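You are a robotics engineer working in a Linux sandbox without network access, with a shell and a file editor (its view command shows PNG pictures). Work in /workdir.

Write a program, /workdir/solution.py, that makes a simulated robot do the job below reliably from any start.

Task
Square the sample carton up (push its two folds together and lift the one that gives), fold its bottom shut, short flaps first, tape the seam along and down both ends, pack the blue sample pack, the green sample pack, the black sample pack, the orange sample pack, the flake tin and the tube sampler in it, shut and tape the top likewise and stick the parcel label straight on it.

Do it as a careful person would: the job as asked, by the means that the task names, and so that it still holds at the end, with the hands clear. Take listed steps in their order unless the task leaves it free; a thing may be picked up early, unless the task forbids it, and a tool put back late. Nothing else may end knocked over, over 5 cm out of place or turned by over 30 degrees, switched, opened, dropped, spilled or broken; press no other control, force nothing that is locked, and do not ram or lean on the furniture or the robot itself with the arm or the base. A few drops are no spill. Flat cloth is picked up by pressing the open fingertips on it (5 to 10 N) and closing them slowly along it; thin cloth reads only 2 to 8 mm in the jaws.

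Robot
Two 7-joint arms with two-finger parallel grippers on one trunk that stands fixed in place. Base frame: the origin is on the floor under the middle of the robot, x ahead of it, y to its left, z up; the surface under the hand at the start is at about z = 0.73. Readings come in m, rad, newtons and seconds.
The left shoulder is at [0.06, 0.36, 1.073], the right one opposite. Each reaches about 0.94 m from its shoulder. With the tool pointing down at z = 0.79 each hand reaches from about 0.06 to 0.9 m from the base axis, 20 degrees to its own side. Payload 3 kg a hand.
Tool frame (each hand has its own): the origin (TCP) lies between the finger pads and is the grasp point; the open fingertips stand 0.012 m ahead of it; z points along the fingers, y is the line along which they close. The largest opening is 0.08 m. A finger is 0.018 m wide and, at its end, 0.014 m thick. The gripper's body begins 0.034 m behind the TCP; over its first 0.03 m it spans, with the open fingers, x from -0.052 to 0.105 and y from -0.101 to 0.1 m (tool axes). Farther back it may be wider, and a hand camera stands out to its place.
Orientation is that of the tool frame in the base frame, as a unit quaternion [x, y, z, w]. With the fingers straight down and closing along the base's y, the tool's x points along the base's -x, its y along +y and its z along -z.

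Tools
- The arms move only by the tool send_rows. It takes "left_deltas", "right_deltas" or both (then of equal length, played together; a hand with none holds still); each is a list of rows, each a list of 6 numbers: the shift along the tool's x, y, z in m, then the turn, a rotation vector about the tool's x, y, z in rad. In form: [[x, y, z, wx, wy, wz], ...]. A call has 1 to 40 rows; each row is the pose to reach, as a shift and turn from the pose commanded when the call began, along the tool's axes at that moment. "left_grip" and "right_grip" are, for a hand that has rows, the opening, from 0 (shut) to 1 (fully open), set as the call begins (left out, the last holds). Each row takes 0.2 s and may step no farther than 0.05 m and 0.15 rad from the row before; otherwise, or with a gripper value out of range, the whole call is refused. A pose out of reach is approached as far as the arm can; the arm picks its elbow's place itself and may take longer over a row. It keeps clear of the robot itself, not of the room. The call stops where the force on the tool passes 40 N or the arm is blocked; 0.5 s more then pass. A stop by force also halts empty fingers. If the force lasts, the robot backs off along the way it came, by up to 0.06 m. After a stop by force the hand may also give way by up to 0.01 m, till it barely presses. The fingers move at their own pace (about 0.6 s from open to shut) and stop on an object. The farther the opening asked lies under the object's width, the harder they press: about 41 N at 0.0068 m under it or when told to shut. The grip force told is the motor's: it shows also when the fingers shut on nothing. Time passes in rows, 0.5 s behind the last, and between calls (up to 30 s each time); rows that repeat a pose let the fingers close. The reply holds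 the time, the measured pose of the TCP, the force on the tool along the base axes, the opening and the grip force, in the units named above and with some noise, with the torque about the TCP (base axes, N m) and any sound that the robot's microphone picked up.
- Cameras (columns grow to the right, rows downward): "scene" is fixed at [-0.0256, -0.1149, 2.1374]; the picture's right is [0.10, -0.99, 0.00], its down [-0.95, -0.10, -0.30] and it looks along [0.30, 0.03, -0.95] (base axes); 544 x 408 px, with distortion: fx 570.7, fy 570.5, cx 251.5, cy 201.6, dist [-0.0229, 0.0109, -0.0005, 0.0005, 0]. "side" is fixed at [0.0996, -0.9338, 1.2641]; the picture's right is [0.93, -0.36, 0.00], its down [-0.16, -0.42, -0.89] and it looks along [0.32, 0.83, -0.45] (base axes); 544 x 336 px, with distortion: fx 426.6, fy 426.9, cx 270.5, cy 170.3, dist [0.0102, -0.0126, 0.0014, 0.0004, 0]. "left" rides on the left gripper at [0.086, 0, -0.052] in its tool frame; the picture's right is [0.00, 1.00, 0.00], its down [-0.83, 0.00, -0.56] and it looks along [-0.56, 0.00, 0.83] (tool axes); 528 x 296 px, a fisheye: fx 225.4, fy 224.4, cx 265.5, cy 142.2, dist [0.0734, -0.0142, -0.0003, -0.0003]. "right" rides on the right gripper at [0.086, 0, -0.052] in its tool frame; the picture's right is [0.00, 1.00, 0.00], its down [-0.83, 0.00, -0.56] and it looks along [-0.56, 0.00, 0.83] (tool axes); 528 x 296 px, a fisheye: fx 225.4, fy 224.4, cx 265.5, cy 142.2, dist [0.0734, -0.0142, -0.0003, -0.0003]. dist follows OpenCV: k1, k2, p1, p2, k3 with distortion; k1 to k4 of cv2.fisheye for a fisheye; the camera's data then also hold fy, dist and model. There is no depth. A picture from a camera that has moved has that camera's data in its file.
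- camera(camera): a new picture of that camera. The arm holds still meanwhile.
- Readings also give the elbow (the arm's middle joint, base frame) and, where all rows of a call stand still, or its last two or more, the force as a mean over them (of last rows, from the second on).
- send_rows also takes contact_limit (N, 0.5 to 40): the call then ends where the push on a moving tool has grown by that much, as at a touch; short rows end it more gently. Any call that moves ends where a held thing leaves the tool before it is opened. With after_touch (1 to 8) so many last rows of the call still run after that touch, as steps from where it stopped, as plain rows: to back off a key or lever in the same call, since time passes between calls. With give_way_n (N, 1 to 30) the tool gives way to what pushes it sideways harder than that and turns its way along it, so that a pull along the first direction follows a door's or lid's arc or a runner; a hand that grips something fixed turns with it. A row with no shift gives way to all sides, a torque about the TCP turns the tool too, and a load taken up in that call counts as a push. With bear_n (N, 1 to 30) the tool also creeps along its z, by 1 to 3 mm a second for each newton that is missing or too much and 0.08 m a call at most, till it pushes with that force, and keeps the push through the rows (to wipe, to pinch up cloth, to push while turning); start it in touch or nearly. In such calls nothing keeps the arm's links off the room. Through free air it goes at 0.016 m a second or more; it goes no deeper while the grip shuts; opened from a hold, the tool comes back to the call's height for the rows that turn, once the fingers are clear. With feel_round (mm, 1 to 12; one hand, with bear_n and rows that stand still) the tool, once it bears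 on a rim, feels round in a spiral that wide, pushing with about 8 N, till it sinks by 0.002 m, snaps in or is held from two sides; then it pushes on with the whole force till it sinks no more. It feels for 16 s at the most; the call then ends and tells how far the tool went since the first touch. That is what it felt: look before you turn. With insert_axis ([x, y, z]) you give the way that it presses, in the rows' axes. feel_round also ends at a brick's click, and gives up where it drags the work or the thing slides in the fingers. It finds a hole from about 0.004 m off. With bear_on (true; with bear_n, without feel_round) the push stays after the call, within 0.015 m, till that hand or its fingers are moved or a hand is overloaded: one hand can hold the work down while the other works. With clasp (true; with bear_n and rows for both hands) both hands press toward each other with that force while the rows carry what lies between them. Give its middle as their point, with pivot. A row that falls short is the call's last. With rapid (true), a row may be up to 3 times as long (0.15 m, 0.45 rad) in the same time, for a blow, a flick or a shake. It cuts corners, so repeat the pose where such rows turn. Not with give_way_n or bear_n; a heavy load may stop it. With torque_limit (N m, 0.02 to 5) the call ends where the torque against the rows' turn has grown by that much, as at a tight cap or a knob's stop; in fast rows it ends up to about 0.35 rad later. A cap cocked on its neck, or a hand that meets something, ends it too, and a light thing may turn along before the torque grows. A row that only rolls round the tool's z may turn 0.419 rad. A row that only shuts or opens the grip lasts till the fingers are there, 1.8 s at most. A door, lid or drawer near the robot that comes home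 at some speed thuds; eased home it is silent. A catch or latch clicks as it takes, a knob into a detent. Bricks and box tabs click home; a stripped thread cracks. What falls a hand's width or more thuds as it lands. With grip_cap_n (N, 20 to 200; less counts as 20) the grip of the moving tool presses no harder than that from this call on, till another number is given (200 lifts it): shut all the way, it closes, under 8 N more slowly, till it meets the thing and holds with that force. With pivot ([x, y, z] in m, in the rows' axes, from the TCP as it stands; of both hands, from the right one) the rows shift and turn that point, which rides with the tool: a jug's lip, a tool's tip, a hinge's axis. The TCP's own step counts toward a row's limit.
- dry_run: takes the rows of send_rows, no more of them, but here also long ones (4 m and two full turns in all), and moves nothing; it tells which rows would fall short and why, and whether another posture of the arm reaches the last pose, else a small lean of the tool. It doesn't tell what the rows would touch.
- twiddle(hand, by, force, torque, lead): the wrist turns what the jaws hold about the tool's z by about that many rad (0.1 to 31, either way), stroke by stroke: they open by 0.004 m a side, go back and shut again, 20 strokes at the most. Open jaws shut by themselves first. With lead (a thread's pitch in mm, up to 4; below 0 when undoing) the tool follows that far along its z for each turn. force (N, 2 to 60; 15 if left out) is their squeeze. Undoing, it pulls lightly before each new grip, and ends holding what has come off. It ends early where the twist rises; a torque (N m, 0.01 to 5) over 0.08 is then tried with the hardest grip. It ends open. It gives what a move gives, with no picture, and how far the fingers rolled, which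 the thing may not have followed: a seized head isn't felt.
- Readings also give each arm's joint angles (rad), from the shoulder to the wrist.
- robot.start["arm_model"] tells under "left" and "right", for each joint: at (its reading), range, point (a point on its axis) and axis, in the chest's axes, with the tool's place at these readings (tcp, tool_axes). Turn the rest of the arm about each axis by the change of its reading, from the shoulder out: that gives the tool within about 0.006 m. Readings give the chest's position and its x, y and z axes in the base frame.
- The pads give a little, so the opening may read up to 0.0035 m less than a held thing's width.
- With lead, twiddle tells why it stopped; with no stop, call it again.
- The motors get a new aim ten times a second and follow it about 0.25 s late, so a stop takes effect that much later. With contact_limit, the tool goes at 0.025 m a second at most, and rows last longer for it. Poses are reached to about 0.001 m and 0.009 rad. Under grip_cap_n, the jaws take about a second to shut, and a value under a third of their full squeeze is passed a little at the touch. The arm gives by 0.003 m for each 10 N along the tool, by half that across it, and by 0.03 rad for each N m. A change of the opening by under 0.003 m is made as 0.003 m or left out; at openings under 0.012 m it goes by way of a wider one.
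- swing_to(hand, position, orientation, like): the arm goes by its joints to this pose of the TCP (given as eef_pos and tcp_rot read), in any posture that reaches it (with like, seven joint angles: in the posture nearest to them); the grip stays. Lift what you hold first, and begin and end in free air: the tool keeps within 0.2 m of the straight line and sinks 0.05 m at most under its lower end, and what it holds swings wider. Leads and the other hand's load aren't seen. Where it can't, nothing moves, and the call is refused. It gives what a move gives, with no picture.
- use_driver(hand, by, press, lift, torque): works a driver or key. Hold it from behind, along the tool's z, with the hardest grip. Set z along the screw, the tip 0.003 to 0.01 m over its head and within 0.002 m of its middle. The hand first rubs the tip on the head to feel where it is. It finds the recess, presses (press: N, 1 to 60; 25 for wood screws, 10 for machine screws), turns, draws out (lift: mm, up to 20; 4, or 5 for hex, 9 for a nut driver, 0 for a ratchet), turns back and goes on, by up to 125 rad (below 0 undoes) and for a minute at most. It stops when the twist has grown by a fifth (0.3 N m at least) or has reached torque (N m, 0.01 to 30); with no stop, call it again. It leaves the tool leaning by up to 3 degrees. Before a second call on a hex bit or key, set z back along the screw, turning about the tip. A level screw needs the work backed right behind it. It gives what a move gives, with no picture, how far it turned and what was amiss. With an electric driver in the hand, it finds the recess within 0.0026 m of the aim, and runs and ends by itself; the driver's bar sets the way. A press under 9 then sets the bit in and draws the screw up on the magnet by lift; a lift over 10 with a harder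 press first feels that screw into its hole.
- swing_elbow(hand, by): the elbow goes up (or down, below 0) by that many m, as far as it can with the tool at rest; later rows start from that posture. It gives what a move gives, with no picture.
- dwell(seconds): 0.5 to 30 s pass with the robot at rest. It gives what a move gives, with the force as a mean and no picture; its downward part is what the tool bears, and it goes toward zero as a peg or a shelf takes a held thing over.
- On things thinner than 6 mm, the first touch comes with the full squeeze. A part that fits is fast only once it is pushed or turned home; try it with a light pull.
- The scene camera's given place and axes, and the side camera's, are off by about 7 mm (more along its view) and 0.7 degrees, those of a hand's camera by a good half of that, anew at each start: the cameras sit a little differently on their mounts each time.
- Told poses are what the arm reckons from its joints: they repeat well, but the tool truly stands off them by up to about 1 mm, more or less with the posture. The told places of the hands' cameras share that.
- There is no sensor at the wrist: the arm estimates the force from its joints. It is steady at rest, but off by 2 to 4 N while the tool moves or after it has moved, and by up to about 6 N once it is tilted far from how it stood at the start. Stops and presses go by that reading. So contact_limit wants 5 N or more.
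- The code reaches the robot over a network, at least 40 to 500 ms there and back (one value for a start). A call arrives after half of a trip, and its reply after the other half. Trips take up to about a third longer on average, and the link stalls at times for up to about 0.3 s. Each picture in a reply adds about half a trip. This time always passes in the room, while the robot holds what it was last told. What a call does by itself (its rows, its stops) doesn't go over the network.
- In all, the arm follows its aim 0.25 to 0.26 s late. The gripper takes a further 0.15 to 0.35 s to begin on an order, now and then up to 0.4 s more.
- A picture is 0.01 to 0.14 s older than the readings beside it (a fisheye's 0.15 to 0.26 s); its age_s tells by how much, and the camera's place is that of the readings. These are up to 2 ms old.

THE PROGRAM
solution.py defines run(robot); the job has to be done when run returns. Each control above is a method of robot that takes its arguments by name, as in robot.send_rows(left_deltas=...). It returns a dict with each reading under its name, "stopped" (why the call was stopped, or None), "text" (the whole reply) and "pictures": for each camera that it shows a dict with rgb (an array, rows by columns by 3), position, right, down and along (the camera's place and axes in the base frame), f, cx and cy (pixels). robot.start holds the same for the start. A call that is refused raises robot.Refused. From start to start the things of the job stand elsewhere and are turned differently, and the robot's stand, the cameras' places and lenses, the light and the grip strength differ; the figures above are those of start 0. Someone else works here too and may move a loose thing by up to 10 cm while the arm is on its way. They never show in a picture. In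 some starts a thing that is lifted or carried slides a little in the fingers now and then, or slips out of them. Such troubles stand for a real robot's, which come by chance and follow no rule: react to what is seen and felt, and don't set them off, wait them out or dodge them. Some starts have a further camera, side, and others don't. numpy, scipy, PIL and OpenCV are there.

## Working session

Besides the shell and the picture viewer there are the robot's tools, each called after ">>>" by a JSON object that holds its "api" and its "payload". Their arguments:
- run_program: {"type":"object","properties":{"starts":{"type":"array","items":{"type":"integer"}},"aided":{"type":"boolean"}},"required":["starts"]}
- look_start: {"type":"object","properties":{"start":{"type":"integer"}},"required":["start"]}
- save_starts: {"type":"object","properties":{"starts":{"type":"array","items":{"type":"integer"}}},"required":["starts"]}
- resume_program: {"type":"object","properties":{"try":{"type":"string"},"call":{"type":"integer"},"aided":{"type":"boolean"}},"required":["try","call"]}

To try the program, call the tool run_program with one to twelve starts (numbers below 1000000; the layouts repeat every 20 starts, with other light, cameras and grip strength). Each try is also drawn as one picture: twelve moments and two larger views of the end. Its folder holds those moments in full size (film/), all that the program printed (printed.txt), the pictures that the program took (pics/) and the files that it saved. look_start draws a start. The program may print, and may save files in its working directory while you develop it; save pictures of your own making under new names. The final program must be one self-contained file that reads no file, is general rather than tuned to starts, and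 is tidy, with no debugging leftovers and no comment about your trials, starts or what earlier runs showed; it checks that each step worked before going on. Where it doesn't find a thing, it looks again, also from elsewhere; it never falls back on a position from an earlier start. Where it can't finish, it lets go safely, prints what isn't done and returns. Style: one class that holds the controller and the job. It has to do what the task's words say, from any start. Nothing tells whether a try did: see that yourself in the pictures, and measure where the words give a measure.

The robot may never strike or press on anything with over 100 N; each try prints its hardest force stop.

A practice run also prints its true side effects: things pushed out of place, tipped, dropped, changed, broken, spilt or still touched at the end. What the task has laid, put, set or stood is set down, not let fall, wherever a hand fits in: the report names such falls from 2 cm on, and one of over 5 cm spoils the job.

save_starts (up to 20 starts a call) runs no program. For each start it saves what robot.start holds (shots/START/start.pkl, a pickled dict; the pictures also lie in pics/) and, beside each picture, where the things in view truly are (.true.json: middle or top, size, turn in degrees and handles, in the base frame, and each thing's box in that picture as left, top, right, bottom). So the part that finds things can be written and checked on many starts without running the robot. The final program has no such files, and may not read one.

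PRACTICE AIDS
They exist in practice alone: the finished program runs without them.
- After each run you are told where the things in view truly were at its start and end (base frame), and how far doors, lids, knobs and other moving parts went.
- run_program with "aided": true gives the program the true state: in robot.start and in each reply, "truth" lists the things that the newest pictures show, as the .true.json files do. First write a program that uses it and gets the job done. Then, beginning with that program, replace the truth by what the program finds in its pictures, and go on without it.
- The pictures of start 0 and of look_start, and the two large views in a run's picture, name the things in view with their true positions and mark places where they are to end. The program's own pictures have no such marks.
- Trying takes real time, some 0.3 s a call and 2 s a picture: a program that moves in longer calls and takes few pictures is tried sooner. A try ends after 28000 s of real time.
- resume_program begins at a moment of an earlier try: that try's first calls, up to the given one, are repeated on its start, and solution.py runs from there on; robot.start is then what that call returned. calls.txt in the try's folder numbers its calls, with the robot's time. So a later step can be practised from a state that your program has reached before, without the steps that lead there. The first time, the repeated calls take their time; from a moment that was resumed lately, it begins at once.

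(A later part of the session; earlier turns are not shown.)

```bash
cd /workdir; cat src/p0_head* src/p0b_ways*
```

```text
"""Set up, pack, tape and label the sample carton with two arms and their hand cameras."""
import re
from contextlib import suppress
from functools import partial
from itertools import pairwise, product
from operator import itemgetter

import cv2
import numpy as np
from scipy.spatial.transform import Rotation

X, Y, Z = np.eye(3)
HANDS = ('left', 'right')
OUTWARD = {'left': Y, 'right': -Y}
OTHER = {'left': 'right', 'right': 'left'}
SHOULDERS = {hand: (0.06, 0, 1.073) + OUTWARD[hand] * 0.36 for hand in HANDS}
SHOULDER_GIRTH = 0.135

# Sizes of the things of the job, in metres.
TABLE = 0.73
CLEAR = 1.08
LENGTH, WIDTH, WALL, FLAP, CARD = 0.23, 0.16, 0.101, 0.08, 0.0033
BOARD = (0.33, 0.22, 0.011)
FEEDER = 0.075
LABEL = (0.114, 0.076)
PACK = (0.103, 0.056, 0.023)

# The tape gun as it lies, from the middle of its handle (x forward, y toward its roll), and that point's height.
DISC, ROLLER, GRIP = np.array([[0.1305, 0.026, 0], [0.234, -0.033, 0], [0.062, 0, -0.002]])
GUN_LEVEL = 0.759
SEAT = (GRIP, np.diag([-1.0, 1, -1]))

# Ways to shift the gun a little, the least first, where the hand does not fit over its handle.
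GUN_SHIFTS = 0.01 * np.array(sorted(((x, y, 0) for x in range(5) for y in range(-2, 5) if np.hypot(x, y) <= 4), key=np.linalg.norm))

# Ways to shift one of the goods, the least first, where the fingers do not fit in beside it.
GOODS_SHIFTS = 0.006 * np.array(sorted(product(range(-8, 9), range(-8, 9), [0]), key=np.linalg.norm))

# Ways to shift the standing carton as it is turned round, the least first.
CARTON_SHIFTS = 0.025 * np.array(sorted(product(range(-3, 4), range(-3, 4), [0]), key=np.linalg.norm))

# Heights over the table: the rim of the carton standing on its flaps and on its bottom, and where it is clasped.
HIGH_RIM, LOW_RIM, CLASP = 0.1815, 0.104, 0.121
BITE = 0.012

# What is known of the carton: x, y, its turn and its corner's angle; once it stands, also its upper flaps' angles and its rim's height.
CORNER, LONG, SHORT, RIM = 3, slice(4, 8, 2), slice(5, 8, 2), 8

# Ways to slide the flat carton, the shortest first; where the fingers go at its folds, and its outline.
SLIDES = sorted(product(np.r_[-0.05:0.02:0.005, 0.02:0.09:0.02], np.arange(-6, 7) * 0.015, range(-30, 31, 10)),
                key=lambda slide: np.linalg.norm(np.multiply(slide, (1, 1, 0.002))))
FINGER_ROOM = np.r_[np.linspace((-0.137, -0.045, 0), (-0.137, 0.045, 0), 9), np.linspace((0.298, -0.016, 0), (0.298, 0.016, 0), 4)]
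FLAT_ROOM = np.array([*FINGER_ROOM, *product(np.linspace(-0.112, 0.262, 20), np.linspace(-0.13, 0.13, 9), [0])])

# Round the standing carton: its walls, and the tips of its spread flaps.
FOOTPRINT = np.array([*product(np.linspace(-0.118, 0.118, 9), np.linspace(-0.083, 0.083, 7), [0])])
WINGS = np.array([*product((-0.115, 0.115), (-0.15, 0.15), [0]), *product((-0.185, 0.185), (-0.08, 0.08), [0])])

# Ways to lean on the carton: the turn from the seam, the lean and the camera's side.
FAR_END_HOLDS = [(180, 12, 1), (180, 12, -1), (180, 0, 1), (180, 0, -1), (180, 25, -1)]
NEAR_END_HOLDS = list(product((90, 45), (25,), (1, -1)))
FOLDS = list(product((1, -1), (1, -1), HANDS))
ENDS = {'far end', 'near end'}
LEGS = ENDS | {'seam', 'cut'}
LABEL_ROLLS, LABEL_ASIDE, LAYS = (0, 15, 30, 40), 0.04, list(product((1, -1), (-1, 1)))
PINCHES = list(product(HANDS[::-1], (0, 25, -25), (1, -1)))

# Colours as log(red / green), log(blue / green) and log(green), taken from those of the table top.
CARD_HUE, WHITE_HUE = (0.32, -0.19), (0.16, 0.06)
PAINTS = {'table': (0, 0, -0.1), 'card': (0.35, -0.17, 0), 'white': (0.18, 0.09, 0.55), 'blue': (-0.13, 0.56, -0.3),
          'green': (-0.36, -0.1, 0), 'black': (0.18, 0.14, -0.75), 'orange': (0.75, -0.55, 0), 'wine': (0.88, 0.14, -0.5)}

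# The goods: name, size, the paint that marks each besides white, the least share of its top in this paint, and how far it is squeezed.
GOODS = (*((f'{paint} sample pack', PACK, paint, 0.25, 0.0035) for paint in ('blue', 'green', 'black', 'orange')),
         ('flake tin', (0.08, 0.056, 0.024), 'white', 0.7, 0.0035), ('tube sampler', (0.106, 0.045, 0.033), 'wine', 0.12, 0.002))

# Tool frame: the fingertips' lead over the TCP, the wrist's distance behind it, the hand camera's place and line of sight.
TIP, WRIST = 0.012, 0.207
EYE, SIGHT = np.array([0.086, 0.0, -0.052]), np.array([-0.56, 0.0, 0.828])

# Balls that fill the held gun and the hand (place in the tool frame, radius) and the forearm (back from the wrist, inward, radius).
HAND_BALLS = np.array([[-0.08, 0.026, 0, 0.06], [-0.175, -0.02, 0, 0.04], [0.1, 0, 0, 0.02]]
                      + [[0, y, -0.057, 0.023] for y in np.linspace(-0.08, 0.08, 7)]
                      + [[0, y, -0.085, 0.028] for y in np.linspace(-0.072, 0.072, 5)]
                      + [[-0.033, 0, -0.066, 0.022], [0.092, 0, -0.069, 0.022], [0, 0, -0.14, 0.048], [0, 0, -0.19, 0.05],
                         [0, 0, -0.24, 0.052]])
ARM_BALLS = np.array([[0, 0, 0.062], [0, 0.075, 0.052], [0.07, 0.085, 0.05], [0.13, 0.06, 0.055], [0.2, 0.02, 0.085],
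                      [0.28, 0, 0.085]])
LADEN = np.r_[HAND_BALLS[:, 3], ARM_BALLS[:, 2], 0.07, 0.095]
BARE = np.r_[-1, -1, -1, LADEN[3:]]
BOWS = np.array([0 * Z, Z, -X, X, Y, -Y, Z - X, Z + X, -1.5 * X]) * 0.15
SEEDS = np.array([[0, 0.2, 0, 2.2, twist, 1, roll] for twist in (-1.5, 0, 1.5) for roll in (-2.6, -0.8, 1)])


def vec(*values):
    return np.array(values, float)


def unit(v):
    return v / np.linalg.norm(v, axis=-1, keepdims=True)


def heading(degrees):
    return vec(np.cos(np.radians(degrees)), np.sin(np.radians(degrees)), 0)


def wrap(angle, period=360):
    return (angle + period / 2) % period - period / 2


def spin(axis, degrees):
    return Rotation.from_rotvec(unit(axis) * np.radians(degrees)).as_matrix()


def rotvec(matrix):
    return Rotation.from_matrix(matrix).as_rotvec()


def frame(z, x):
    """Axes with the given z, and x as near to the given one as can be."""
    z = unit(z)
    x = unit(x - z * (x @ z))
    return np.column_stack([x, np.cross(z, x), z])


def lean(toward, degrees, camera):
    """A tool that points down, its wrist leaning to one side, its camera on the given side."""
    angle = np.radians(degrees)
    return frame(-Z * np.cos(angle) - toward * np.sin(angle), camera)


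def at_tips(point, axes):
    return point - axes[:, 2] * TIP, axes


def shifted(pose, shift):
    return pose[0] + shift, pose[1]


def carried(pose, pivot, turn, shift):
    """A pose that is turned about a point and then shifted."""
    return pivot + shift + turn @ (pose[0] - pivot), turn @ pose[1]


def raised(hand, pose, *heights):
    """Poses so much higher, and so much farther out that the wrist keeps its distance from the shoulder."""
    way = []
    for height in heights:
        wrist = pose[0] + Z * height - pose[1][:, 2] * WRIST - SHOULDERS[hand]
        lack = np.sqrt(max(0.325 ** 2 - wrist[2] ** 2, 0)) - np.hypot(*wrist[:2])
        way.append(shifted(pose, Z * height + unit(wrist * (1, 1, 0)) * np.clip(lack, 0, max(height, 0) / 2)))
    return way


def filled(plan, step, turn):
    """A plan with so many poses put in between that no hand steps or turns by more than given."""
    rows = {hand: [] for hand in plan}
    for starts, ends in pairwise(zip(*plan.values())):
        legs = [(end[0] - start[0], rotvec(end[1] @ start[1].T)) for start, end in zip(starts, ends)]
        count = 1 + int(max(max(np.linalg.norm(shift) / step, np.linalg.norm(twist) / turn) for shift, twist in legs))
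        for hand, start, (shift, twist) in zip(plan, starts, legs):
            rows[hand] += [carried(start, start[0], Rotation.from_rotvec(twist * part).as_matrix(), shift * part)
                           for part in np.arange(1, count + 1) / count]
    return rows


def portion(plan, first, last=None):
    return {hand: way[first:last] for hand, way in plan.items()}


def joined(*plans):
    return {hand: [pose for plan in plans for pose in plan[hand]] for hand in plans[0]}


def viewpoint(target, azimuth, tilt, distance):
    """A hand whose camera looks at the target from one side; at a tilt of -34 it looks straight down."""
    axes = lean(heading(azimuth), tilt, heading(azimuth))
    return target - axes @ (SIGHT * distance + EYE), axes


def axes_at(place, height):
    """The point at a height over a place (x, y, turn), and the directions along and across it."""
    return vec(*place[:2], TABLE + height), heading(place[2]), heading(place[2] + 90)


def placed(points, place):
    """Points round a thing that lies at a place, just so high over the table that they meet what stands on it."""
    return vec(*place[:2], TABLE + 0.024) + points @ spin(Z, -place[2])


def block(middle, axes, size):
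    """A box as five rows: its middle, its three axes and its half sizes."""
    return np.array([middle, *axes, np.asarray(size) / 2])


def level_block(x, y, yaw, foot, size):
    along = heading(yaw)
    return block(vec(x, y, foot + size[2] / 2), (along, np.cross(Z, along), Z), size)


def carton_blocks(middle, along, across, up, corner, upper, lower):
    """The walls and flaps of the carton. Flap angles go round from the long side at -across."""
    slant = along * np.cos(np.radians(corner)) + across * np.sin(np.radians(corner))
    square = across * np.cos(np.radians(corner)) - along * np.sin(np.radians(corner))
    sides = ((along, -across, -slant * WIDTH, LENGTH), (slant, -square, along * LENGTH, WIDTH),
             (along, across, slant * WIDTH, LENGTH), (slant, square, -along * LENGTH, WIDTH))
    blocks = []
    for (run, out, offset, length), *angles in zip(sides, upper, lower):
        centre = middle + offset / 2
        blocks.append(block(centre + out * CARD / 2, (run, out, up), (length + CARD, CARD, WALL)))
        hinge = WALL / 2 - (CARD if length == WIDTH else 0)
        for end, angle in zip((up, -up), np.radians(angles)):
            reach = end * np.cos(angle) - out * np.sin(angle)
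            face = out * np.cos(angle) + end * np.sin(angle)
            blocks.append(block(centre + end * hinge + reach * FLAP / 2 + face * CARD / 2,
                                (run, face, reach), (length - CARD, CARD, FLAP)))
    return np.array(blocks)


def carton_shape(x, y, yaw, corner, *standing):
    """The carton lying on its long wall, whose middle is at x, y, or standing there."""
    along, across, angle = heading(yaw), heading(yaw + 90), np.radians(corner)
    if standing:
        *flaps, rim = standing
        return carton_blocks(vec(x, y, TABLE + rim - WALL / 2), along, across, Z, corner, flaps, [90 * (rim < WALL + FLAP / 2)] * 4)
    middle = vec(x, y, TABLE + CARD) + (along * np.cos(angle) + Z * np.sin(angle)) * WIDTH / 2
    return carton_blocks(middle, along, Z, across, corner, [0] * 4, [0] * 4)


def flat_blocks(foot, size):
    """The shape of a box of this size that lies at x, y with some turn."""
    return lambda x, y, yaw: level_block(x, y, yaw, foot, size)[None]


def gun_blocks(x, y, yaw):
    """The red parts of the tape gun as it lies: its handle, and the disc at x, y on its roll."""
    handle = vec(x, y, 0) - spin(Z, yaw) @ (DISC - (0.007, 0, 0))
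    return np.array([level_block(*handle[:2], yaw, GUN_LEVEL - 0.013, (0.1265, 0.0217, 0.026))]
                    + [level_block(x, y, turn, GUN_LEVEL + 0.021, (0.07, 0.0139, 0.002)) for turn in np.arange(8) * 22.5])


def leaflet_blocks(x, y, yaw, depth=0.002):
    """The leaflet, which leans back from its foot at x, y, and so much of the room behind it."""
    up = Z * np.cos(np.radians(27)) + heading(yaw) * np.sin(np.radians(27))
    back = np.cross(heading(yaw + 90), up)
    return block(vec(x, y, TABLE) + up * 0.1485 + back * depth / 2, (heading(yaw + 90), back, up), (0.42, depth, 0.297))[None]


def distances(points, blocks):
    """How far each point is from the nearest of the blocks."""
    beyond = np.abs(np.einsum('bij,...bj->...bi', blocks[:, 1:4], points[..., None, :] - blocks[:, 0])) - blocks[:, 4]
    return np.linalg.norm(np.maximum(beyond, 0), axis=-1).min(-1)


def meets(eye, rays, blocks):
    """Which of the rays from the eye meet any of the blocks."""
    start = np.einsum('bij,bj->bi', blocks[:, 1:4], eye - blocks[:, 0])
    step = np.einsum('bij,nj->nbi', blocks[:, 1:4], rays) + 1e-12
    one, other = (-blocks[:, 4] - start) / step, (blocks[:, 4] - start) / step
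    enter, leave = np.minimum(one, other).max(2), np.maximum(one, other).min(2)
    return ((enter < leave) & (leave > 0)).any(1)


def slid(lying, ahead, aside, turn):
    """The flat carton when its middle is shifted along its own axes, and it is turned about that."""
    shift = spin(Z, lying[2]) @ (WIDTH / 2 + ahead, aside, 0) - heading(lying[2] + turn) * WIDTH / 2
    return lying + (*shift[:2], turn, 0)


def drag_plan(lying, goal, turn):
    """Both hands come down on the flat carton, on a line that is turned so far from its length, and slide it to the goal."""
    def hands(place, *heights):
        top = vec(*place[:2], TABLE + 0.012) + heading(place[2]) * WIDTH / 2
        return astride(top, heading(place[2] + turn), [(0.1, height, 5) for height in heights])

    return joined(hands(lying, 0.1 + WIDTH * np.sin(np.radians(lying[CORNER])), 0.008), *(hands(place, 0.008) for place in np.linspace(lying, goal, 4)[1:]), hands(goal, 0.06))


def squaring_plan(lying, pusher, tilt):
    """One hand stands at the fold that stays. The other pushes the fold that gives, and lifts it on its arc.

    Both lean a little at first, to push on the layers of card that make the carton open. Later the steep wall
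    rolls on the body of the hand that stands, which rises with it and moves the carton on. In the last two poses
    that hand takes over on the upper wall, leaning away from the other arm.
    """
    root, along, across = axes_at(lying, 0)
    angles = np.array([lying[CORNER]] * 3 + [angle for angle in (10, 20, 30, 40, 50, 60, 70, 80, 86, 92) if angle > lying[CORNER] + 3])
    sine, cosine = np.sin(np.radians(angles)), np.cos(np.radians(angles))
    hinge = np.maximum(0.008, 0.052 + CARD * sine - 0.075 * cosine)
    stop, over = -LENGTH / 2 - 0.005 - hinge[0], np.r_[0.025, 0.002, 0 * angles[2:]]
    press = np.r_[0, 0, np.interp(angles[2:], (2, 10, 30, 65, 93), (0.01, 0.009, 0.002, 0.004, 0.003))]
    aheads = stop + hinge + LENGTH + WIDTH * cosine + 0.009 + CARD * sine - press + np.r_[0.0105, 0.0105, 0 * angles[2:]]
    heights = WIDTH * sine - np.interp(angles, (70, 92), (0, 0.003)) + over
    lifts, parts = np.maximum(0.075 * sine - 0.061, 0) + over + 0.001, np.interp(angles, (20, 45), (1, 0))
    pushing = [at_tips(root + along * ahead + Z * height, spin(across, -11 * part) @ lean(across, tilt * part, along))
               for ahead, height, part in zip(aheads, heights, parts)]
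    standing = [at_tips(root + along * (stop + push) + Z * lift, lean(-along, 5 * part, -along)) for push, lift, part in zip(press, lifts, parts)]
    apart = spin(along, 15 * round(along[0]) * OUTWARD[pusher][1])
    top = at_tips(root + along * (aheads[-1] - 0.125) + Z * (WIDTH + 2 * CARD + 0.003), apart @ lean(-along, 15, -along))
< truncated lines 300-309 >
..., out, points, apart=0):
    """Both hands at facing sides. Where one is behind the other, they lean apart by up to so many degrees."""
    return {hand: beside(rim, out * side, points, -apart * out[0]) for hand, side in zip(HANDS, (1, -1))}


def spreading(half):
    """Points that bend a flap outward from within, and the one to leave by."""
    steps = ((-0.025, 0.11), (-0.025, 0.062), (0.01, 0.055), (0.035, 0.04), (0.05, 0.02), (0.055, 0), (0.05, -0.01))
    return [(half + reach, height, 20) for reach, height in steps], [(half + 0.05, 0.13, 20)]


def closing(half, outside, tilt):
    """Points that push a flap upright from outside and then fold it flat."""
    points = [(half + outside, 0.12, 5)] + [(half + reach, np.interp(reach, (0.035, 0.06, 0.088), (0.062, 0.05, 0.03)), 5)
                                            for reach in np.minimum(outside, (0.088, 0.06, 0.035))]
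    for angle, radius in ((0, 0.061), (15, 0.06), (30, 0.06), (45, 0.053), (60, 0.045), (75, 0.045), (94, 0.045)):
        sine, cosine = np.sin(np.radians(angle)), np.cos(np.radians(angle))
        points.append((half - radius * sine + 0.013 * cosine, 0.004 + radius * cosine + 0.006 * sine, np.clip(angle, 5, tilt)))
    return points


# Works of both hands astride the carton: at which flaps, their opening, their points and the points to leave by.
SPREAD_LONG, SPREAD_SHORT = (LONG, 0.048, *spreading(WIDTH / 2)), (SHORT, 0.048, *spreading(LENGTH / 2))
FOLD_SHORT = (SHORT, 0.048, closing(LENGTH / 2, 0.028, 15) + [(0.074, -0.034, 15)], [(0.08, 0.02, 15), (0.15, 0.13, 10)])
FOLD_LONG = (LONG, 0, closing(WIDTH / 2, 0.088, 30), [(0.05, 0.05, 30), (0.1, 0.14, 30)])

# The works by which the carton is slid: they press on its long flaps, where these are spread or else on top.
OPEN_HOLDS = [(LONG, 0.048, [(0.13, height, 10) for height in (0.1, 0.05, -0.01)], [(0.13, 0.1, 10)])]
TOP_HOLDS = [(SHORT, 0.072, [(0.085, height, 15) for height in (0.12, 0.065, 0.009, 0.006, 0.004, 0.002)], [(0.085, 0.1, 15)]),
             (LONG, 0.08, [(0.09, 0.12, 20), (0.068, 0.055, 20), (0.054, 0.018, 20), *((0.051, height, 20) for height in (0.008, 0.005, 0.003))],
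              [(0.06, 0.06, 20), (0.1, 0.13, 20)])]


def work_plan(rim, places, work, flip):
    """Both hands do a work on the carton at the first place, slide it through the others, and leave it."""
    flaps, opening, points, leave = work
    stages = [(places[0], points), *((place, points[-1:]) for place in places[1:]), (places[-1], leave)]
    return joined(*(astride(vec(*place[:2], TABLE + rim), heading(place[2] + flip + 90 * (flaps is LONG)), points, 0 if opening else 10)
                    for place, points in stages))


def work_plans(rim, places, *works):
    return [work_plan(rim, places, work, flip) for work in works for flip in (0, 180)]


def slide_places(start, goal):
    return np.linspace(start[:3], (*goal[:2], start[2] + wrap(goal[2] - start[2], 180)), 5)


def long_flap_stages(rim, along, across, end, side, holder):
    """One hand, open, comes down on both short flaps while the other still keeps its own down by the hinge.

    That holder is tilted, to bear on the stack with the tin and spare the tube. The other hand then shuts the long
    flap that faces it, and the holder the one on its own side.
    Each stage is a hand, its way, its opening, the length of its steps and the force with which it then bears.
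    """
    axes = spin(across, 8.5) @ lean(across * side, 15, across * side)
    along, across, helper = along * end, across * side, OTHER[holder]
    closers = [beside(rim, out, closing(WIDTH / 2, 0.088, 30)) for out in (across, -across)]
    hold = [at_tips(rim + along * ahead + across * 0.036 + Z * height, axes)
            for ahead, height in ((0.03, 0.11), (0.014, 0.068), (0.01, 0.03), (0.002, -0.008))]
    return [(helper, beside(rim - across * 0.02, -along, [(0.085, 0.014, 35), (0.098, 0.009, 40), (0.098, 0.005, 40)]), 0.048, 0.006, 0),
            (holder, beside(rim, along, [(0.095, 0.06, 15), (0.11, 0.12, 0)]) + hold[:2], 0.08, 0.04, 0),
            (holder, hold[2:], 0.08, 0.008, 20),
            (helper, beside(rim, -along, [(0.13, 0.07, 40), (0.19, 0.12, 20)])
             + beside(rim, unit(-along - across), [(0.22, 0.12, 10)]) + closers[1][:2], 0.048, 0.04, 0),
            (helper, closers[1][2:], 0.048, 0.008, 18),
            (holder, [shifted(hold[-1], across * 0.04 + Z * 0.09)] + closers[0][:2], 0.048, 0.03, 0),
            (holder, closers[0][2:], 0.048, 0.008, 0)]


def short_flap_plan(rim, along, end, holder):
    return astride(rim, along * end * OUTWARD[holder][1], closing(LENGTH / 2, 0.088, 15) + [(0.074, -0.004, 15)])


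def folding_plan(rim, along, across, end, side, holder):
    """The chief poses of both hands as they shut the top."""
    plan = {hand: way[:2] + way[5::3] for hand, way in short_flap_plan(rim, along, end, holder).items()}
    poses = {hand: way[-1] for hand, way in plan.items()}
    for hand, way, _, step, _ in long_flap_stages(rim, along, across, end, side, holder):
        for poses[hand] in way[::-3][::-1] if step < 0.02 else way:
            plan = {each: plan[each] + [pose] for each, pose in poses.items()}
    return joined(plan, astride(rim, across * side * OUTWARD[holder][1], FOLD_LONG[3]))


def pressing(point, toward, tilt, camera):
    """A hand that comes down to press on a point, leaning to one side, with its camera on that side (1) or not (-1)."""
    return [at_tips(point + Z * height, lean(toward, tilt, toward * camera)) for height in (0.1, 0.008)]


def gun_grip(place, seat=SEAT):
    """The hand on the tape gun that lies with its disc at x, y and some turn."""
    turn = spin(Z, place[2])
    return vec(*place[:2], GUN_LEVEL) + turn @ (seat[0] - DISC), turn @ seat[1]


def gun_taking(place):
    """The hand comes down behind the gun's roll and moves up to it, where it bears the gun's weight best."""
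    return [shifted(gun_grip(place), Z * height - heading(place[2]) * back) for height, back in ((0.042, 0.009), (0, 0.009), (0, 0))]


def gun_nip(place, pitch, height=0):
    """The fingertips on just the top of the gun's handle, the hand leaning forward."""
    forward = heading(place[2])
    return at_tips(gun_grip(place)[0] - forward * 0.02 + Z * (0.007 + height), lean(forward, pitch, -forward))


def stroke(rim, along, points, seat=SEAT):
    """The right hand with the tape gun: the roller's place along the seam, its height over the rim, the gun's pitch."""
    way = []
    for ahead, height, pitch in points:
        gun = spin(np.cross(Z, along), pitch) @ np.column_stack([along, Z, np.cross(along, Z)])
        way.append((rim + along * ahead + Z * height + gun @ (seat[0] - ROLLER), gun @ seat[1]))
    return way


def rolling(*contacts):
    """Points of a stroke at which the roller presses on the carton. The wrist gives mostly across the gun."""
    points = []
    for ahead, height, normal, pitch, force in contacts:
        out, soft = heading(normal)[:2], heading(80 - pitch)[:2]
        points.append((*vec(ahead, height) + out * (0.0125 - 0.00025 * force) - soft * (soft @ out) * 0.00115 * force, pitch))
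    return points


END = LENGTH / 2 + CARD
FAR_END = [(0.15, 0.1, 85), (0.152, -0.058, 90)] + rolling(
    (END, -0.058, 0, 90, 9), (END, -0.004, 0, 89, 9), (END - 0.001, 0, 30, 87, 8), (END - 0.003, 0.002, 60, 85, 10),
    (END - 0.005, CARD, 90, 82, 12), (0.085, CARD, 90, 77, 13))
SEAM = rolling((0.02, CARD, 90, 57, 14), (-0.09, CARD, 90, 46, 13))
NEAR_EDGE = rolling((0.005 - END, CARD, 90, 44, 11), (0.003 - END, 0.002, 120, 43, 4)) + [(-0.134, 0.003, 43)]
CUT = rolling(*((-END, -0.056, 180, pitch, 8) for pitch in (38, 47, 50, 53, 56)))
GUN_AWAY = [(-0.15, -0.05, 48), (-0.155, 0.1, 55)]


def near_end(pitch):
    return [(-0.136, -0.008, pitch + 4)] + rolling((-END, -0.008, 180, pitch + 4, 10), (-END, -0.056, 180, pitch, 12.5))


def whole_stroke(rim, along, pitch):
    return {'right': stroke(rim, along, [*FAR_END[:2], FAR_END[-1], *near_end(pitch)[::2], CUT[2], *GUN_AWAY])}


def leaving(pose, away):
    """The left hand rises off the carton and goes aside."""
    return [shifted(pose, shift) for shift in (Z * 0.03, Z * 0.08 + away * 0.08, Z * 0.15 + Y * 0.2)]


def far_end_plan(rim, along, turn, tilt, camera):
    """The left hand comes down on the near end and leaves again, while the gun goes up the far end."""
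    high, low = pressing(rim - along * 0.075, spin(Z, turn) @ along, tilt, camera)
    return {'left': [high, low, low, low, *leaving(low, np.cross(Z, along) - along * 0.7)[1:]],
            'right': stroke(rim, along, itemgetter(0, 1, 4, 7, 7, 7)(FAR_END))}


def near_end_plan(rim, along, pitch, turn, tilt, camera):
    """The left hand comes down on the far end and leaves again, while the gun goes down the near end."""
    high, low = pressing(rim + along * 0.07 + np.cross(Z, along) * 0.035, spin(Z, turn) @ along, tilt, camera)
    return {'left': [high, low, low, low, *leaving(low, np.cross(Z, along))[1:]],
            'right': stroke(rim, along, [SEAM[-1], SEAM[-1], near_end(pitch)[-1], CUT[2], GUN_AWAY[1], GUN_AWAY[1]])}


def clasp_pose(point, out, up, tilt):
    """A hand whose open fingertips stand on the wall that faces out, leaning about their edge toward up."""
    axes = frame(-out * np.cos(np.radians(tilt)) - up * np.sin(np.radians(tilt)), -up)
    edge = 0.009 * np.sign(tilt)
    return point + up * edge - axes @ vec(-edge, 0, TIP), axes


def turn_over_plan(foot, out):
    """Both hands clasp the carton between its long walls, the left at out, and roll it over."""
    steps = [(0, CLASP + 0.1, 0.04), (0, CLASP, 0.025), (0, CLASP, 0.008), (0, CLASP, 0)]
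    for angle in range(0, 181, 15):
        cosine, sine = np.cos(np.radians(angle)), np.sin(np.radians(angle))
        lowest = max(CLASP * cosine, (CLASP - WALL - FLAP) * cosine) + END * sine
        steps.append((angle, max(lowest + 0.02, 0.19 * min(angle, 180 - angle, 60) / 60), 0))
    steps += [(180, WALL + FLAP + CARD - CLASP + lift, gap) for lift, gap in ((0, 0), (0, 0.025), (0.16, 0.04))]
    return {hand: [clasp_pose(foot + Z * height + out * (WIDTH / 2 + CARD + gap) * side, out * side, spin(out, angle) @ Z,
                              np.interp(angle, (30, 150), (10, -13)))
                   for angle, height, gap in steps] for hand, side in zip(HANDS, (1, -1))}


def stand_up_plan(lying, goal, hand, slant, camera, flip=0):
    """A hand pinches the lying carton by its upper bottom flap, tips it upright and sets it down at the goal."""
    run, foot = heading(lying[2]), vec(*goal[:2], TABLE)
    axis, corner = np.cross(Z, run), np.radians(lying[3])
    middle = vec(*lying[:2], TABLE + CARD) + (run * np.cos(corner) + Z * np.sin(corner)) * WIDTH / 2
    tip = 2 * middle - vec(*lying[:2], TABLE + CARD / 2) - axis * (WALL / 2 + FLAP)
    pinch = (tip + axis * 0.013, frame(spin(Z, slant) @ axis, run * camera))
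    yaw = wrap(goal[2] - lying[2] + flip)
    way = [shifted(pinch, -axis * 0.035 + Z * 0.1), shifted(pinch, -axis * 0.035), pinch]
    for tipped, height, part in ((0, 0.11, 0), (30, 0.17, 0), (60, 0.19, 0.2), (90, 0.18, 0.5), (90, 0.16, 1), (90, 0.1315, 1)):
        place = middle + (foot - middle) * part
        way.append(carried(pinch, middle, spin(Z, yaw * part) @ spin(run, -tipped), vec(*place[:2], TABLE + height) - middle))
    return {hand: way}


def gripping(point, camera):
    """A hand over one of the goods, its camera raised so far that it clears the carton's wall later."""
    return at_tips(point, lean(-camera, 20, camera))


def packing_way(place, index, side):
    """A hand lowers one of the goods on its stack, leaning so that it clears that end of the carton.

    The two stacks grow by turns. Over the second the hand leans less, to clear the first.
    """
    (_, width, height), second, (foot, along, across) = GOODS[index][1], index % 2, axes_at(place, 0)
    out, camera, level = along * (1 - 2 * second), across * side, 2 * CARD + PACK[2] * (index // 2)
    tilt = spin(np.cross(out, Z), 20 if second else 24)
    edge = foot + camera * 0.004 + out * ((0.039 if second else 0.045) - width / 2) + Z * (level + 0.002)
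    pose = carried(gripping(edge + out * width / 2 + Z * (height - BITE), camera), edge, tilt, 0)
    return [shifted(pose, -out * aside + Z * lift) for aside, lift in ((0.018, 0.22 - level), (0.012, 0.06), (0.005, 0.02), (0, 0))]


def label_pinch(place, roll):
    """The right hand slips a finger under the label's free end and lifts that end; shut, it then peels the label off."""
    forward = heading(place[2])
    end = vec(*place[:2], TABLE + FEEDER) - forward * LABEL[0] / 2
    axes = lean(-forward, 35, np.cross(Z, forward)) @ spin(Y, roll)
    steps = ((0, -0.05, 0.08), (0.002, 0, 0.0265), (0.0224, 0, -0.0025), (0.027, 0, 0.018), (0.028, 0, 0.04), (0.03, 0, 0.07), (0.06, 0, 0.17))
    return {'right': [at_tips(end + spin(Z, place[2]) @ step, axes) for step in steps]}


def label_arc(place, roll, end, side):
    """The right hand sets the hanging label's far end down on the carton, beside the seam, and swings the rest about it."""
    top, along, across = axes_at(place, LOW_RIM + CARD)
    spot, along = top + across * side * LABEL_ASIDE, along * end
    axes = lean(-along, 20, np.cross(Z, along)) @ spin(Y, roll)
    end = spot + along * LABEL[0] / 2 + (Z * 0.94 - along * 0.34) * 0.02
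    steps = ((76, 0.1), (76, 0.02), (76, -0.002), (62, -0.001), (48, -0.001), (34, -0.001), (20, -0.001), (8, -0.001), (0, -0.002))
    return {'right': [at_tips(end + spin(np.cross(Z, along), angle) @ along * -0.076 + Z * lift, axes) for angle, lift in steps]}


# Stages of the job at a place of the carton: each is a list of plans, of which one has to be within reach.

def work_stages(rim, works, place):
    for work in works:
        yield work_plans(rim, [place], work)


def bottom_stages(lying, pinches, place):
    yield from work_stages(HIGH_RIM, (FOLD_SHORT, SPREAD_LONG, FOLD_LONG), place)
    yield [stand_up_plan(lying, place, *pinch) for pinch in pinches]


def taping_stages(height, pitch, place):
    rim, along, _ = axes_at(place, height)
    yield [whole_stroke(rim, along, pitch)]
    yield [far_end_plan(rim, along, *hold) for hold in FAR_END_HOLDS]
    yield [near_end_plan(rim, along, pitch, *hold) for hold in NEAR_END_HOLDS]


def turning_stages(place):
    foot, _, across = axes_at(place, 0)
    yield [{hand: way[:2] + way[4:-3:2] + way[-3:] for hand, way in turn_over_plan(foot, across * np.sign(across[1])).items()}]
    yield work_plans(LOW_RIM, [place], SPREAD_LONG)


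def packing_stages(place):
    for index in (0, 1):
        yield [{'left': packing_way(place, index, side)} for side in (1, -1)]


def top_stages(place):
    yield [folding_plan(*axes_at(place, LOW_RIM), *fold) for fold in FOLDS]


def label_stages(roll, place):
    yield [label_arc(place, roll, *lay) for lay in LAYS]
```

```bash
cd /workdir; sed -n 30,52p src/p0b_ways.py; cat src/p1_move.py
```

```text
    heights = WIDTH * sine - np.interp(angles, (70, 92), (0, 0.003)) + over
    lifts, parts = np.maximum(0.075 * sine - 0.061, 0) + over + 0.001, np.interp(angles, (20, 45), (1, 0))
    pushing = [at_tips(root + along * ahead + Z * height, spin(across, -11 * part) @ lean(across, tilt * part, along))
               for ahead, height, part in zip(aheads, heights, parts)]
    standing = [at_tips(root + along * (stop + push) + Z * lift, lean(-along, 5 * part, -along)) for push, lift, part in zip(press, lifts, parts)]
    apart = spin(along, 15 * round(along[0]) * OUTWARD[pusher][1])
    top = at_tips(root + along * (aheads[-1] - 0.125) + Z * (WIDTH + 2 * CARD + 0.003), apart @ lean(-along, 15, -along))
    ways = pushing + [shifted(pushing[-1], Z * -0.047), shifted(pushing[-1], Z * 0.09 + along * 0.06)], standing + [top, shifted(top, -along * 0.09 - Z * 0.045)]
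    return {hand: raised(hand, way[0], 0.095) + way for hand, way in zip((pusher, OTHER[pusher]), ways)}


def beside(rim, out, points, aside=0):
    """A hand at one side of the carton: its tips' distance from the middle, their height over the rim, its lean."""
    return [at_tips(rim + out * reach + Z * height, spin(out, aside) @ lean(out, tilt, out)) for reach, height, tilt in points]


def astride(rim, out, points, apart=0):
    """Both hands at facing sides. Where one is behind the other, they lean apart by up to so many degrees."""
    return {hand: beside(rim, out * side, points, -apart * out[0]) for hand, side in zip(HANDS, (1, -1))}


def spreading(half):
    """Points that bend a flap outward from within, and the one to leave by."""
class Packer:
    """The controller of the two arms, and the job that they do."""

    def __init__(self, robot):
        self.robot = robot
        self.troubles = (RuntimeError, robot.Refused)
        self.reading = dict(robot.start)
        self.aim = {hand: self.pose(hand) for hand in HANDS}
        chest, axes = np.array(robot.start['chest position']), np.array(robot.start['chest axes'])
        self.arms = {hand: dict(at=np.array(model['at']), range=np.array(model['range']),
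                                point=chest + model['point'] @ axes, axis=unit(model['axis'] @ axes),
                                tcp=chest + model['tcp'] @ axes, tool=(model['tool_axes'] @ axes).T)
                     for hand, model in robot.start['arm_model'].items() if hand in HANDS}
        self.mount = {hand: np.zeros(6) for hand in HANDS}
        self.table_hue = {}
        self.things = {'table': level_block(0.6, 0, 0, TABLE - 0.1, (2, 3, 0.1))[None],
                       'stand': level_block(0, 0, 0, TABLE, (0.35, 1, 0.025))[None]}
        self.places, self.goods, self.held = {}, {}, {}
        self.carton = self.former = self.views = self.wrist_roll = None
        self.seat, self.untaped, self.strength, self.sounds = SEAT, set(LEGS), 0, ''
        self.alarmed = self.gun_out = False
        self.stowed = set()

    # ------------------------------------------------------------------ readings

    def pose(self, hand):
        return vec(*self.reading[hand + '_eef_pos']), Rotation.from_quat(self.reading[hand + '_tcp_rot']).as_matrix()

    def force(self, hand):
        return vec(*self.reading[hand + '_ft_force'])

    def opening(self, hand):
        return self.reading[hand + '_opening']

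    def joints(self, hand):
        return vec(*self.reading[hand + '_joint angles'])

    def call(self, control, **arguments):
        reply = getattr(self.robot, control)(**arguments)
        self.reading.update(reply)
        self.sounds += reply.get('text', '').partition('heard:')[2].partition('\n')[0]
        return reply

    # ------------------------------------------------------------------ planning

    def forward(self, hand, postures):
        """For each posture: the tool's place and axes, and a point on each joint's axis with that axis."""
        arm = self.arms[hand]
        turn, shift, points, lines = np.tile(np.eye(3), (len(postures), 1, 1)), np.zeros((len(postures), 3)), [], []
        for point, axis, angle in zip(arm['point'], arm['axis'], (postures - arm['at']).T[..., None, None]):
            cross = np.cross(np.eye(3), axis)
            points.append(turn @ point + shift)
            lines.append(turn @ axis)
            turn = turn @ (np.eye(3) + np.sin(angle) * cross + (1 - np.cos(angle)) * (cross @ cross))
            shift = points[-1] - turn @ point
        return turn @ arm['tcp'] + shift, turn @ arm['tool'], np.stack(points, 1), np.stack(lines, 1)

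    def solve(self, hand, places, axes, postures, lift):
        """The postures that the given ones pass into at these poses, with the elbows lifted or not, and whether they reach them."""
        low, high = self.arms[hand]['range'].T
        for remaining in range(30 if lift else 9, 0, -1):
            at, turned, points, lines = self.forward(hand, postures)
            miss = np.c_[places - at, 0.15 * np.cross(turned, axes, axis=1).sum(2)]
            if not lift and np.abs(miss).max() < 0.001:
                break
            slopes = np.concatenate([np.cross(lines, at[:, None] - points), 0.3 * lines], 2)
            ease = -0.3 * ((2 * postures - low - high) / (high - low)) ** 7
            ease[:, :3] += np.cross(lines[:, :3], points[:, 3:4] - points[:, :3])[..., 2]
            ease *= lift and remaining > 3
            for _ in range(2):
                rest = miss[..., None] - slopes.transpose(0, 2, 1) @ ease[..., None]
                change = ease + (slopes @ np.linalg.solve(slopes.transpose(0, 2, 1) @ slopes + 1e-4 * np.eye(6), rest))[..., 0]
                stuck = np.where(change > 0, postures >= high, postures <= low)
                slopes[stuck] = 0
                if not stuck.any():
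                    break
            postures = np.clip(postures + change / np.maximum(np.abs(change).max(1, keepdims=True) / 0.4, 1), low, high)
        return postures, (np.linalg.norm(miss, axis=1) < 0.002) & ((turned * axes).sum((1, 2)) > 2.9)

    def freedom(self, hand, postures):
        """How far from awkward the postures are: 0 at worst, 1 is plenty. Other joints make up for one at its end, but not for the elbow."""
        low, high = self.arms[hand]['range'].T
        _, _, upper_roll, elbow, _, wrist, _ = postures.T
        return np.minimum.reduce([np.clip(np.minimum(postures - low, high - postures).min(1) / 0.3, 0.3, 1), (high[3] - elbow) / 0.3,
                                  (elbow - 0.65) / 0.3, (wrist + 0.1) / 0.5, (2.2 - np.abs(upper_roll)) / 0.8])

    def balls(self, hand, postures):
        """Middles of the balls that fill the hand and the arm; the last is the elbow."""
        at, turned, points, lines = self.forward(hand, postures)
        forearm = lines[:, 4] * np.sign(((points[:, 4] - points[:, 3]) * lines[:, 4]).sum(1, keepdims=True))
        links = [points[:, 5] - forearm * back - lines[:, 5] * inward * OUTWARD[hand][1] for back, inward, _ in ARM_BALLS]
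        links += [points[:, 2] * 0.6 + points[:, 1] * 0.4, points[:, 3]]
        return np.concatenate([at[:, None] + HAND_BALLS[:, :3] @ turned.transpose(0, 2, 1), np.stack(links, 1)], 1)

    def radii(self, hand, laden=False):
        return LADEN if hand == 'right' and (laden or self.held.get(hand) == 'gun') else BARE

    def clearance(self, points):
        """How far each point is from the nearest of the things that stand around."""
        return distances(points, np.concatenate(list(self.things.values())))

    def rate(self, hand, ways, seeds, laden):
        """For each pose of each way of a hand, begun from the best of the seeds: the room left, the posture and the balls."""
        postures, rooms, tracks = [np.tile(seeds, (len(ways), 1))], [], []
        for poses in zip(*ways):
            places, axes = (np.repeat(part, len(seeds), 0) for part in zip(*poses))
            posture, reached = self.solve(hand, places, axes, postures[-1], seeds is SEEDS and not tracks)
            postures.append(posture)
            tracks.append(self.balls(hand, posture))
            gaps = self.clearance(tracks[-1])
            gaps[:, :3] = np.minimum(gaps[:, :3], np.linalg.norm((tracks[-1][:, :3] - SHOULDERS[hand])[..., :2], axis=2) - SHOULDER_GIRTH)
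            gap = (gaps - self.radii(hand, laden)).min(1)
            rooms.append(np.minimum.reduce([np.where(reached, self.freedom(hand, posture), -2), gap / 0.03 + 0.3,
                                            (tracks[-1][:, -1, 2] - 1.05) / 0.1]))
        effort = np.abs(postures[1] - self.joints(hand)).sum(1)
        best = (np.min(rooms, 0) - 0.01 * effort).reshape(len(ways), -1).argmax(1) + np.arange(len(ways)) * len(seeds)
        return [np.array(each)[:, best] for each in (rooms, postures[1:], tracks)]

    def rate_plans(self, plans, starts=None, alone=False, laden=False):
        """The room that each pose of each plan leaves to joints' ends, things and the other arm, and the postures.

        A plan is a way for one hand or both. It begins near the postures given by starts(hand), or else in the best ones.
        """
        rooms, postures = [], {}
        tracks = {hand: self.balls(hand, self.joints(hand)[None])[None] for hand in HANDS}
        for hand in plans[0]:
            seeds = starts(hand)[None] if starts else SEEDS
            room, postures[hand], tracks[hand] = self.rate(hand, [plan[hand] for plan in plans], seeds, laden)
            rooms.append(room)
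        if not alone or len(postures) == 2:
            reach = self.radii('right', laden) + BARE[:, None]
            rooms.append([(np.linalg.norm(left[:, :, None] - right[:, None], axis=3) - reach).min((1, 2)) / 0.03 + 0.3
                          for left, right in zip(*np.broadcast_arrays(tracks['left'], tracks['right']))])
        return np.min(rooms, 0), postures

    def least_rooms(self, plans, **options):
        """The least room that each plan leaves. An idle hand is taken to go aside, unless it holds something."""
        room = np.zeros(len(plans))
        for hands in {frozenset(plan) for plan in plans}:
            alike = [index for index, plan in enumerate(plans) if set(plan) == hands]
            room[alike] = self.rate_plans([plans[index] for index in alike], alone=hands >= set(self.held), **options)[0].min(0)
        return room

    def rank(self, build, variants, enough=0.8, least=-0.5, **options):
        """The few variants whose plans leave most room; of those that leave enough, the first ones."""
        variants = list(variants)
        room = np.full(len(variants), -2.0)
        for first in range(0, len(variants), 32):
            if room.max() < enough:
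                room[first:first + 32] = self.least_rooms([build(*variant) for variant in variants[first:first + 32]], **options)
        if room.max(initial=-2) < least:
            raise RuntimeError('it is out of reach')
        order = np.argsort(0.1 * np.linspace(0, 1, len(room)) - np.minimum(room, enough))[:4]
        self.note('rank', variants[order[0]], room[order])
        return [variants[index] for index in order if room[index] >= min(0.4, room[order[0]])]

    # ------------------------------------------------------------------ moving

    def move(self, plan, grip=None, step=0.045, turn=0.14, rest=0, **options):
        """Take one hand or both through their poses. Tells whether a touch ended it."""
        rows = filled({hand: [self.aim[hand], *way, *way[-1:] * rest] for hand, way in plan.items()}, step, turn)
        grips = grip if isinstance(grip, dict) else dict.fromkeys(plan, grip)
        options.update({hand + '_grip': float(width / 0.08) for hand, width in grips.items() if width is not None})
        while any(rows.values()):
            for hand, way in portion(rows, 0, 40).items():
                place, axes = self.aim[hand]
                options[hand + '_deltas'] = [np.r_[(p - place) @ axes, rotvec(axes.T @ a)].tolist() for p, a in way]
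            reply = self.call('send_rows', **options)
            stopped, short = reply['stopped'] or '', re.search(r'out of reach.*?row (\d+)', reply['text'])
            done, missed = int(short[1]) if short else 40, 0
            for hand, way in portion(rows, 0, done).items():
                self.aim[hand] = self.pose(hand) if short or stopped or 'bear_n' in options else way[-1]
                missed = max(missed, np.linalg.norm(self.aim[hand][0] - way[-1][0]))
            if 'contact_limit' in options and 'the force on the tool' in stopped:
                return True
            self.held = {hand: thing for hand, thing in self.held.items() if f'({hand} hand): the held thing left' not in reply['text']}
            if stopped or short and missed > 0.012:
                raise RuntimeError(stopped or 'a pose was out of reach')
            rows = portion(rows, done)
        return False

    def shift(self, hand, by, **options):
        return self.move({hand: [shifted(self.aim[hand], by)]}, **options)

    def squeeze(self, hand, width):
        self.move({hand: [self.aim[hand]]}, grip=width, rest=5)
        self.strength = max(self.strength, self.reading[hand + '_grip_force'])
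        return self.opening(hand)

    def release(self, hand, width):
        self.held.pop(hand, None)
        self.squeeze(hand, width)

    def bear(self, hand, force, within=0.022):
        """Press down with this force, on what must lie so near, and go on doing so."""
        start, axes = self.aim[hand]
        self.move({hand: [(start, axes)]}, rest=11, bear_n=force, bear_on=True, insert_axis=(-axes[2]).tolist())
        if np.linalg.norm(self.aim[hand][0] - start) > within:
            raise RuntimeError('the carton was not under the hand')

    def carry(self, plan, **options):
        """Go through a plan with the carton in the hands. After a trouble, take it back to where the plan began."""
        try:
            self.move(portion(plan, 1), **options)
        except self.troubles:
            place, axes = self.aim['right' if 'right' in plan else 'left']
            apart = [np.linalg.norm(p - place) + 0.1 * np.linalg.norm(a - axes) for p, a in plan.get('right') or plan['left']]
            self.move({hand: way[max(np.argmin(apart) - 1, 0)::-1] for hand, way in plan.items()}, **options)
            raise

    def swing(self, plan):
        """One hand after the other goes by its joints into the best posture for a plan, over its start if it can, and then there."""
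        for hand, best in self.rate_plans([plan], alone=True)[1].items():
            place, axes = plan[hand][0]
            ends = [vec(*place[:2], max(place[2], CLEAR - sunk)) + aside
                    for sunk in (-0.06, 0, 0.07, 0.14) for aside in (OUTWARD[hand] * 0.1, *BOWS / 2)]
            ways = [{hand: [(point, axes) for point in np.linspace(place, end, 7)]} for end in ends]
            rooms, postures = self.rate_plans(ways, lambda _: best[0, 0])
            self.rise(hand)
            for pick in np.argsort(0.005 * np.arange(len(ends)) - np.minimum(rooms[1:].min(0), 0.3) - np.minimum(rooms[-1], 0.5))[:6]:
                with suppress(self.robot.Refused):
                    self.call('swing_to', hand=hand, position=ends[pick].tolist(), like=postures[hand][-1, pick].tolist(),
                              orientation=Rotation.from_matrix(axes).as_quat().tolist())
                    break
            else:
                raise RuntimeError('the arm found no way')
            self.aim[hand] = self.pose(hand)
            self.move({hand: plan[hand][:1]})

    def lift_elbows(self, hands):
        """Elbows drift aside as the arms move; the plans count on their being up."""
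        for hand in hands:
            now, (place, axes) = self.joints(hand)[None], self.pose(hand)
            best = self.solve(hand, place[None], axes[None], now, True)[0]
            if abs(best - now)[0, 2] > 0.25:
                self.note('elbow', now, best)
                self.call('swing_elbow', hand=hand, by=0.004 + float(np.ptp(self.balls(hand, np.r_[now, best])[:, -1, 2])))
                self.note('elbow', self.joints(hand))

    def glide(self, plan, grip=None, spare=0.1):
        """Go to where a plan begins, straight or in a bow, if the way there and the plan leave nearly the room that they can."""
        self.lift_elbows(plan)
        straight = filled({hand: [self.aim[hand], way[0]] for hand, way in plan.items()}, 0.04, 0.13)
        count = max(map(len, straight.values()))
        bends = np.sin(np.linspace(0, np.pi, count + 1))
        routes = [{hand: [shifted(pose, bow * bend) for pose, bend in zip([self.aim[hand], *way], bends)]
                   for hand, way in straight.items()} for bow in BOWS]
        rooms = self.rate_plans([joined(route, filled(plan, 0.2, 0.5)) for route in routes], self.joints)[0]
        there = rooms[1:count + 1].min(0)
        good = ((there >= np.clip(rooms[[0, count]].min(0), -0.5, 0.4) - spare)
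                & (rooms[count:].min(0) >= min(0.4, self.rate_plans([plan], alone=True)[0].min()) - spare))
        if good.any():
            self.move(portion(routes[np.where(good, np.minimum(there, 0.4) - 0.01 * np.arange(len(BOWS)), -9).argmax()], 1), grip)
            self.lift_elbows(plan)
            self.aim.update({hand: self.pose(hand) for hand in plan})
        return good.any()

    def rise(self, hand):
        height = CLEAR - self.aim[hand][0][2]
        way = raised(hand, self.aim[hand], *np.linspace(0, height, 4))
        if height > 0.02 and not self.glide({hand: way[-1:]}):
            self.move({hand: way})

    def park(self, hand):
        home = {hand: [(vec(0.42, 0, 1.1) + OUTWARD[hand] * 0.5, frame(-Z, -X))]}
        if np.linalg.norm(self.aim[hand][0] - home[hand][0][0]) > 0.02:
            self.rise(hand)
            if not self.glide(home):
                self.swing(home)

    def approach(self, plan, grip=None, others=()):
        """Bring the hands through free air to where a plan begins, or one of the others if that spares a swing. Gives that plan."""
        for hand in set(HANDS) - {*plan, *self.held}:
            self.park(hand)
        for spare, choice in product((0.1, 0.35) if set(plan) & set(self.held) else (0.1,), (plan, *others)):
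            if set(choice) == set(plan) and self.glide(choice, grip, spare):
                return choice
        for hand in list(plan)[1:]:
            self.park(hand)
        self.swing(plan)
        self.move(portion(plan, 0, 1), grip)
        return plan

    def begin(self, build, variants, grip=None, **options):
        """Bring the hands to the start of one of the best variants of a plan. Gives that plan."""
        best, *others = (build(*variant) for variant in self.rank(build, variants, **options))
        return self.approach(best, grip, others)
```

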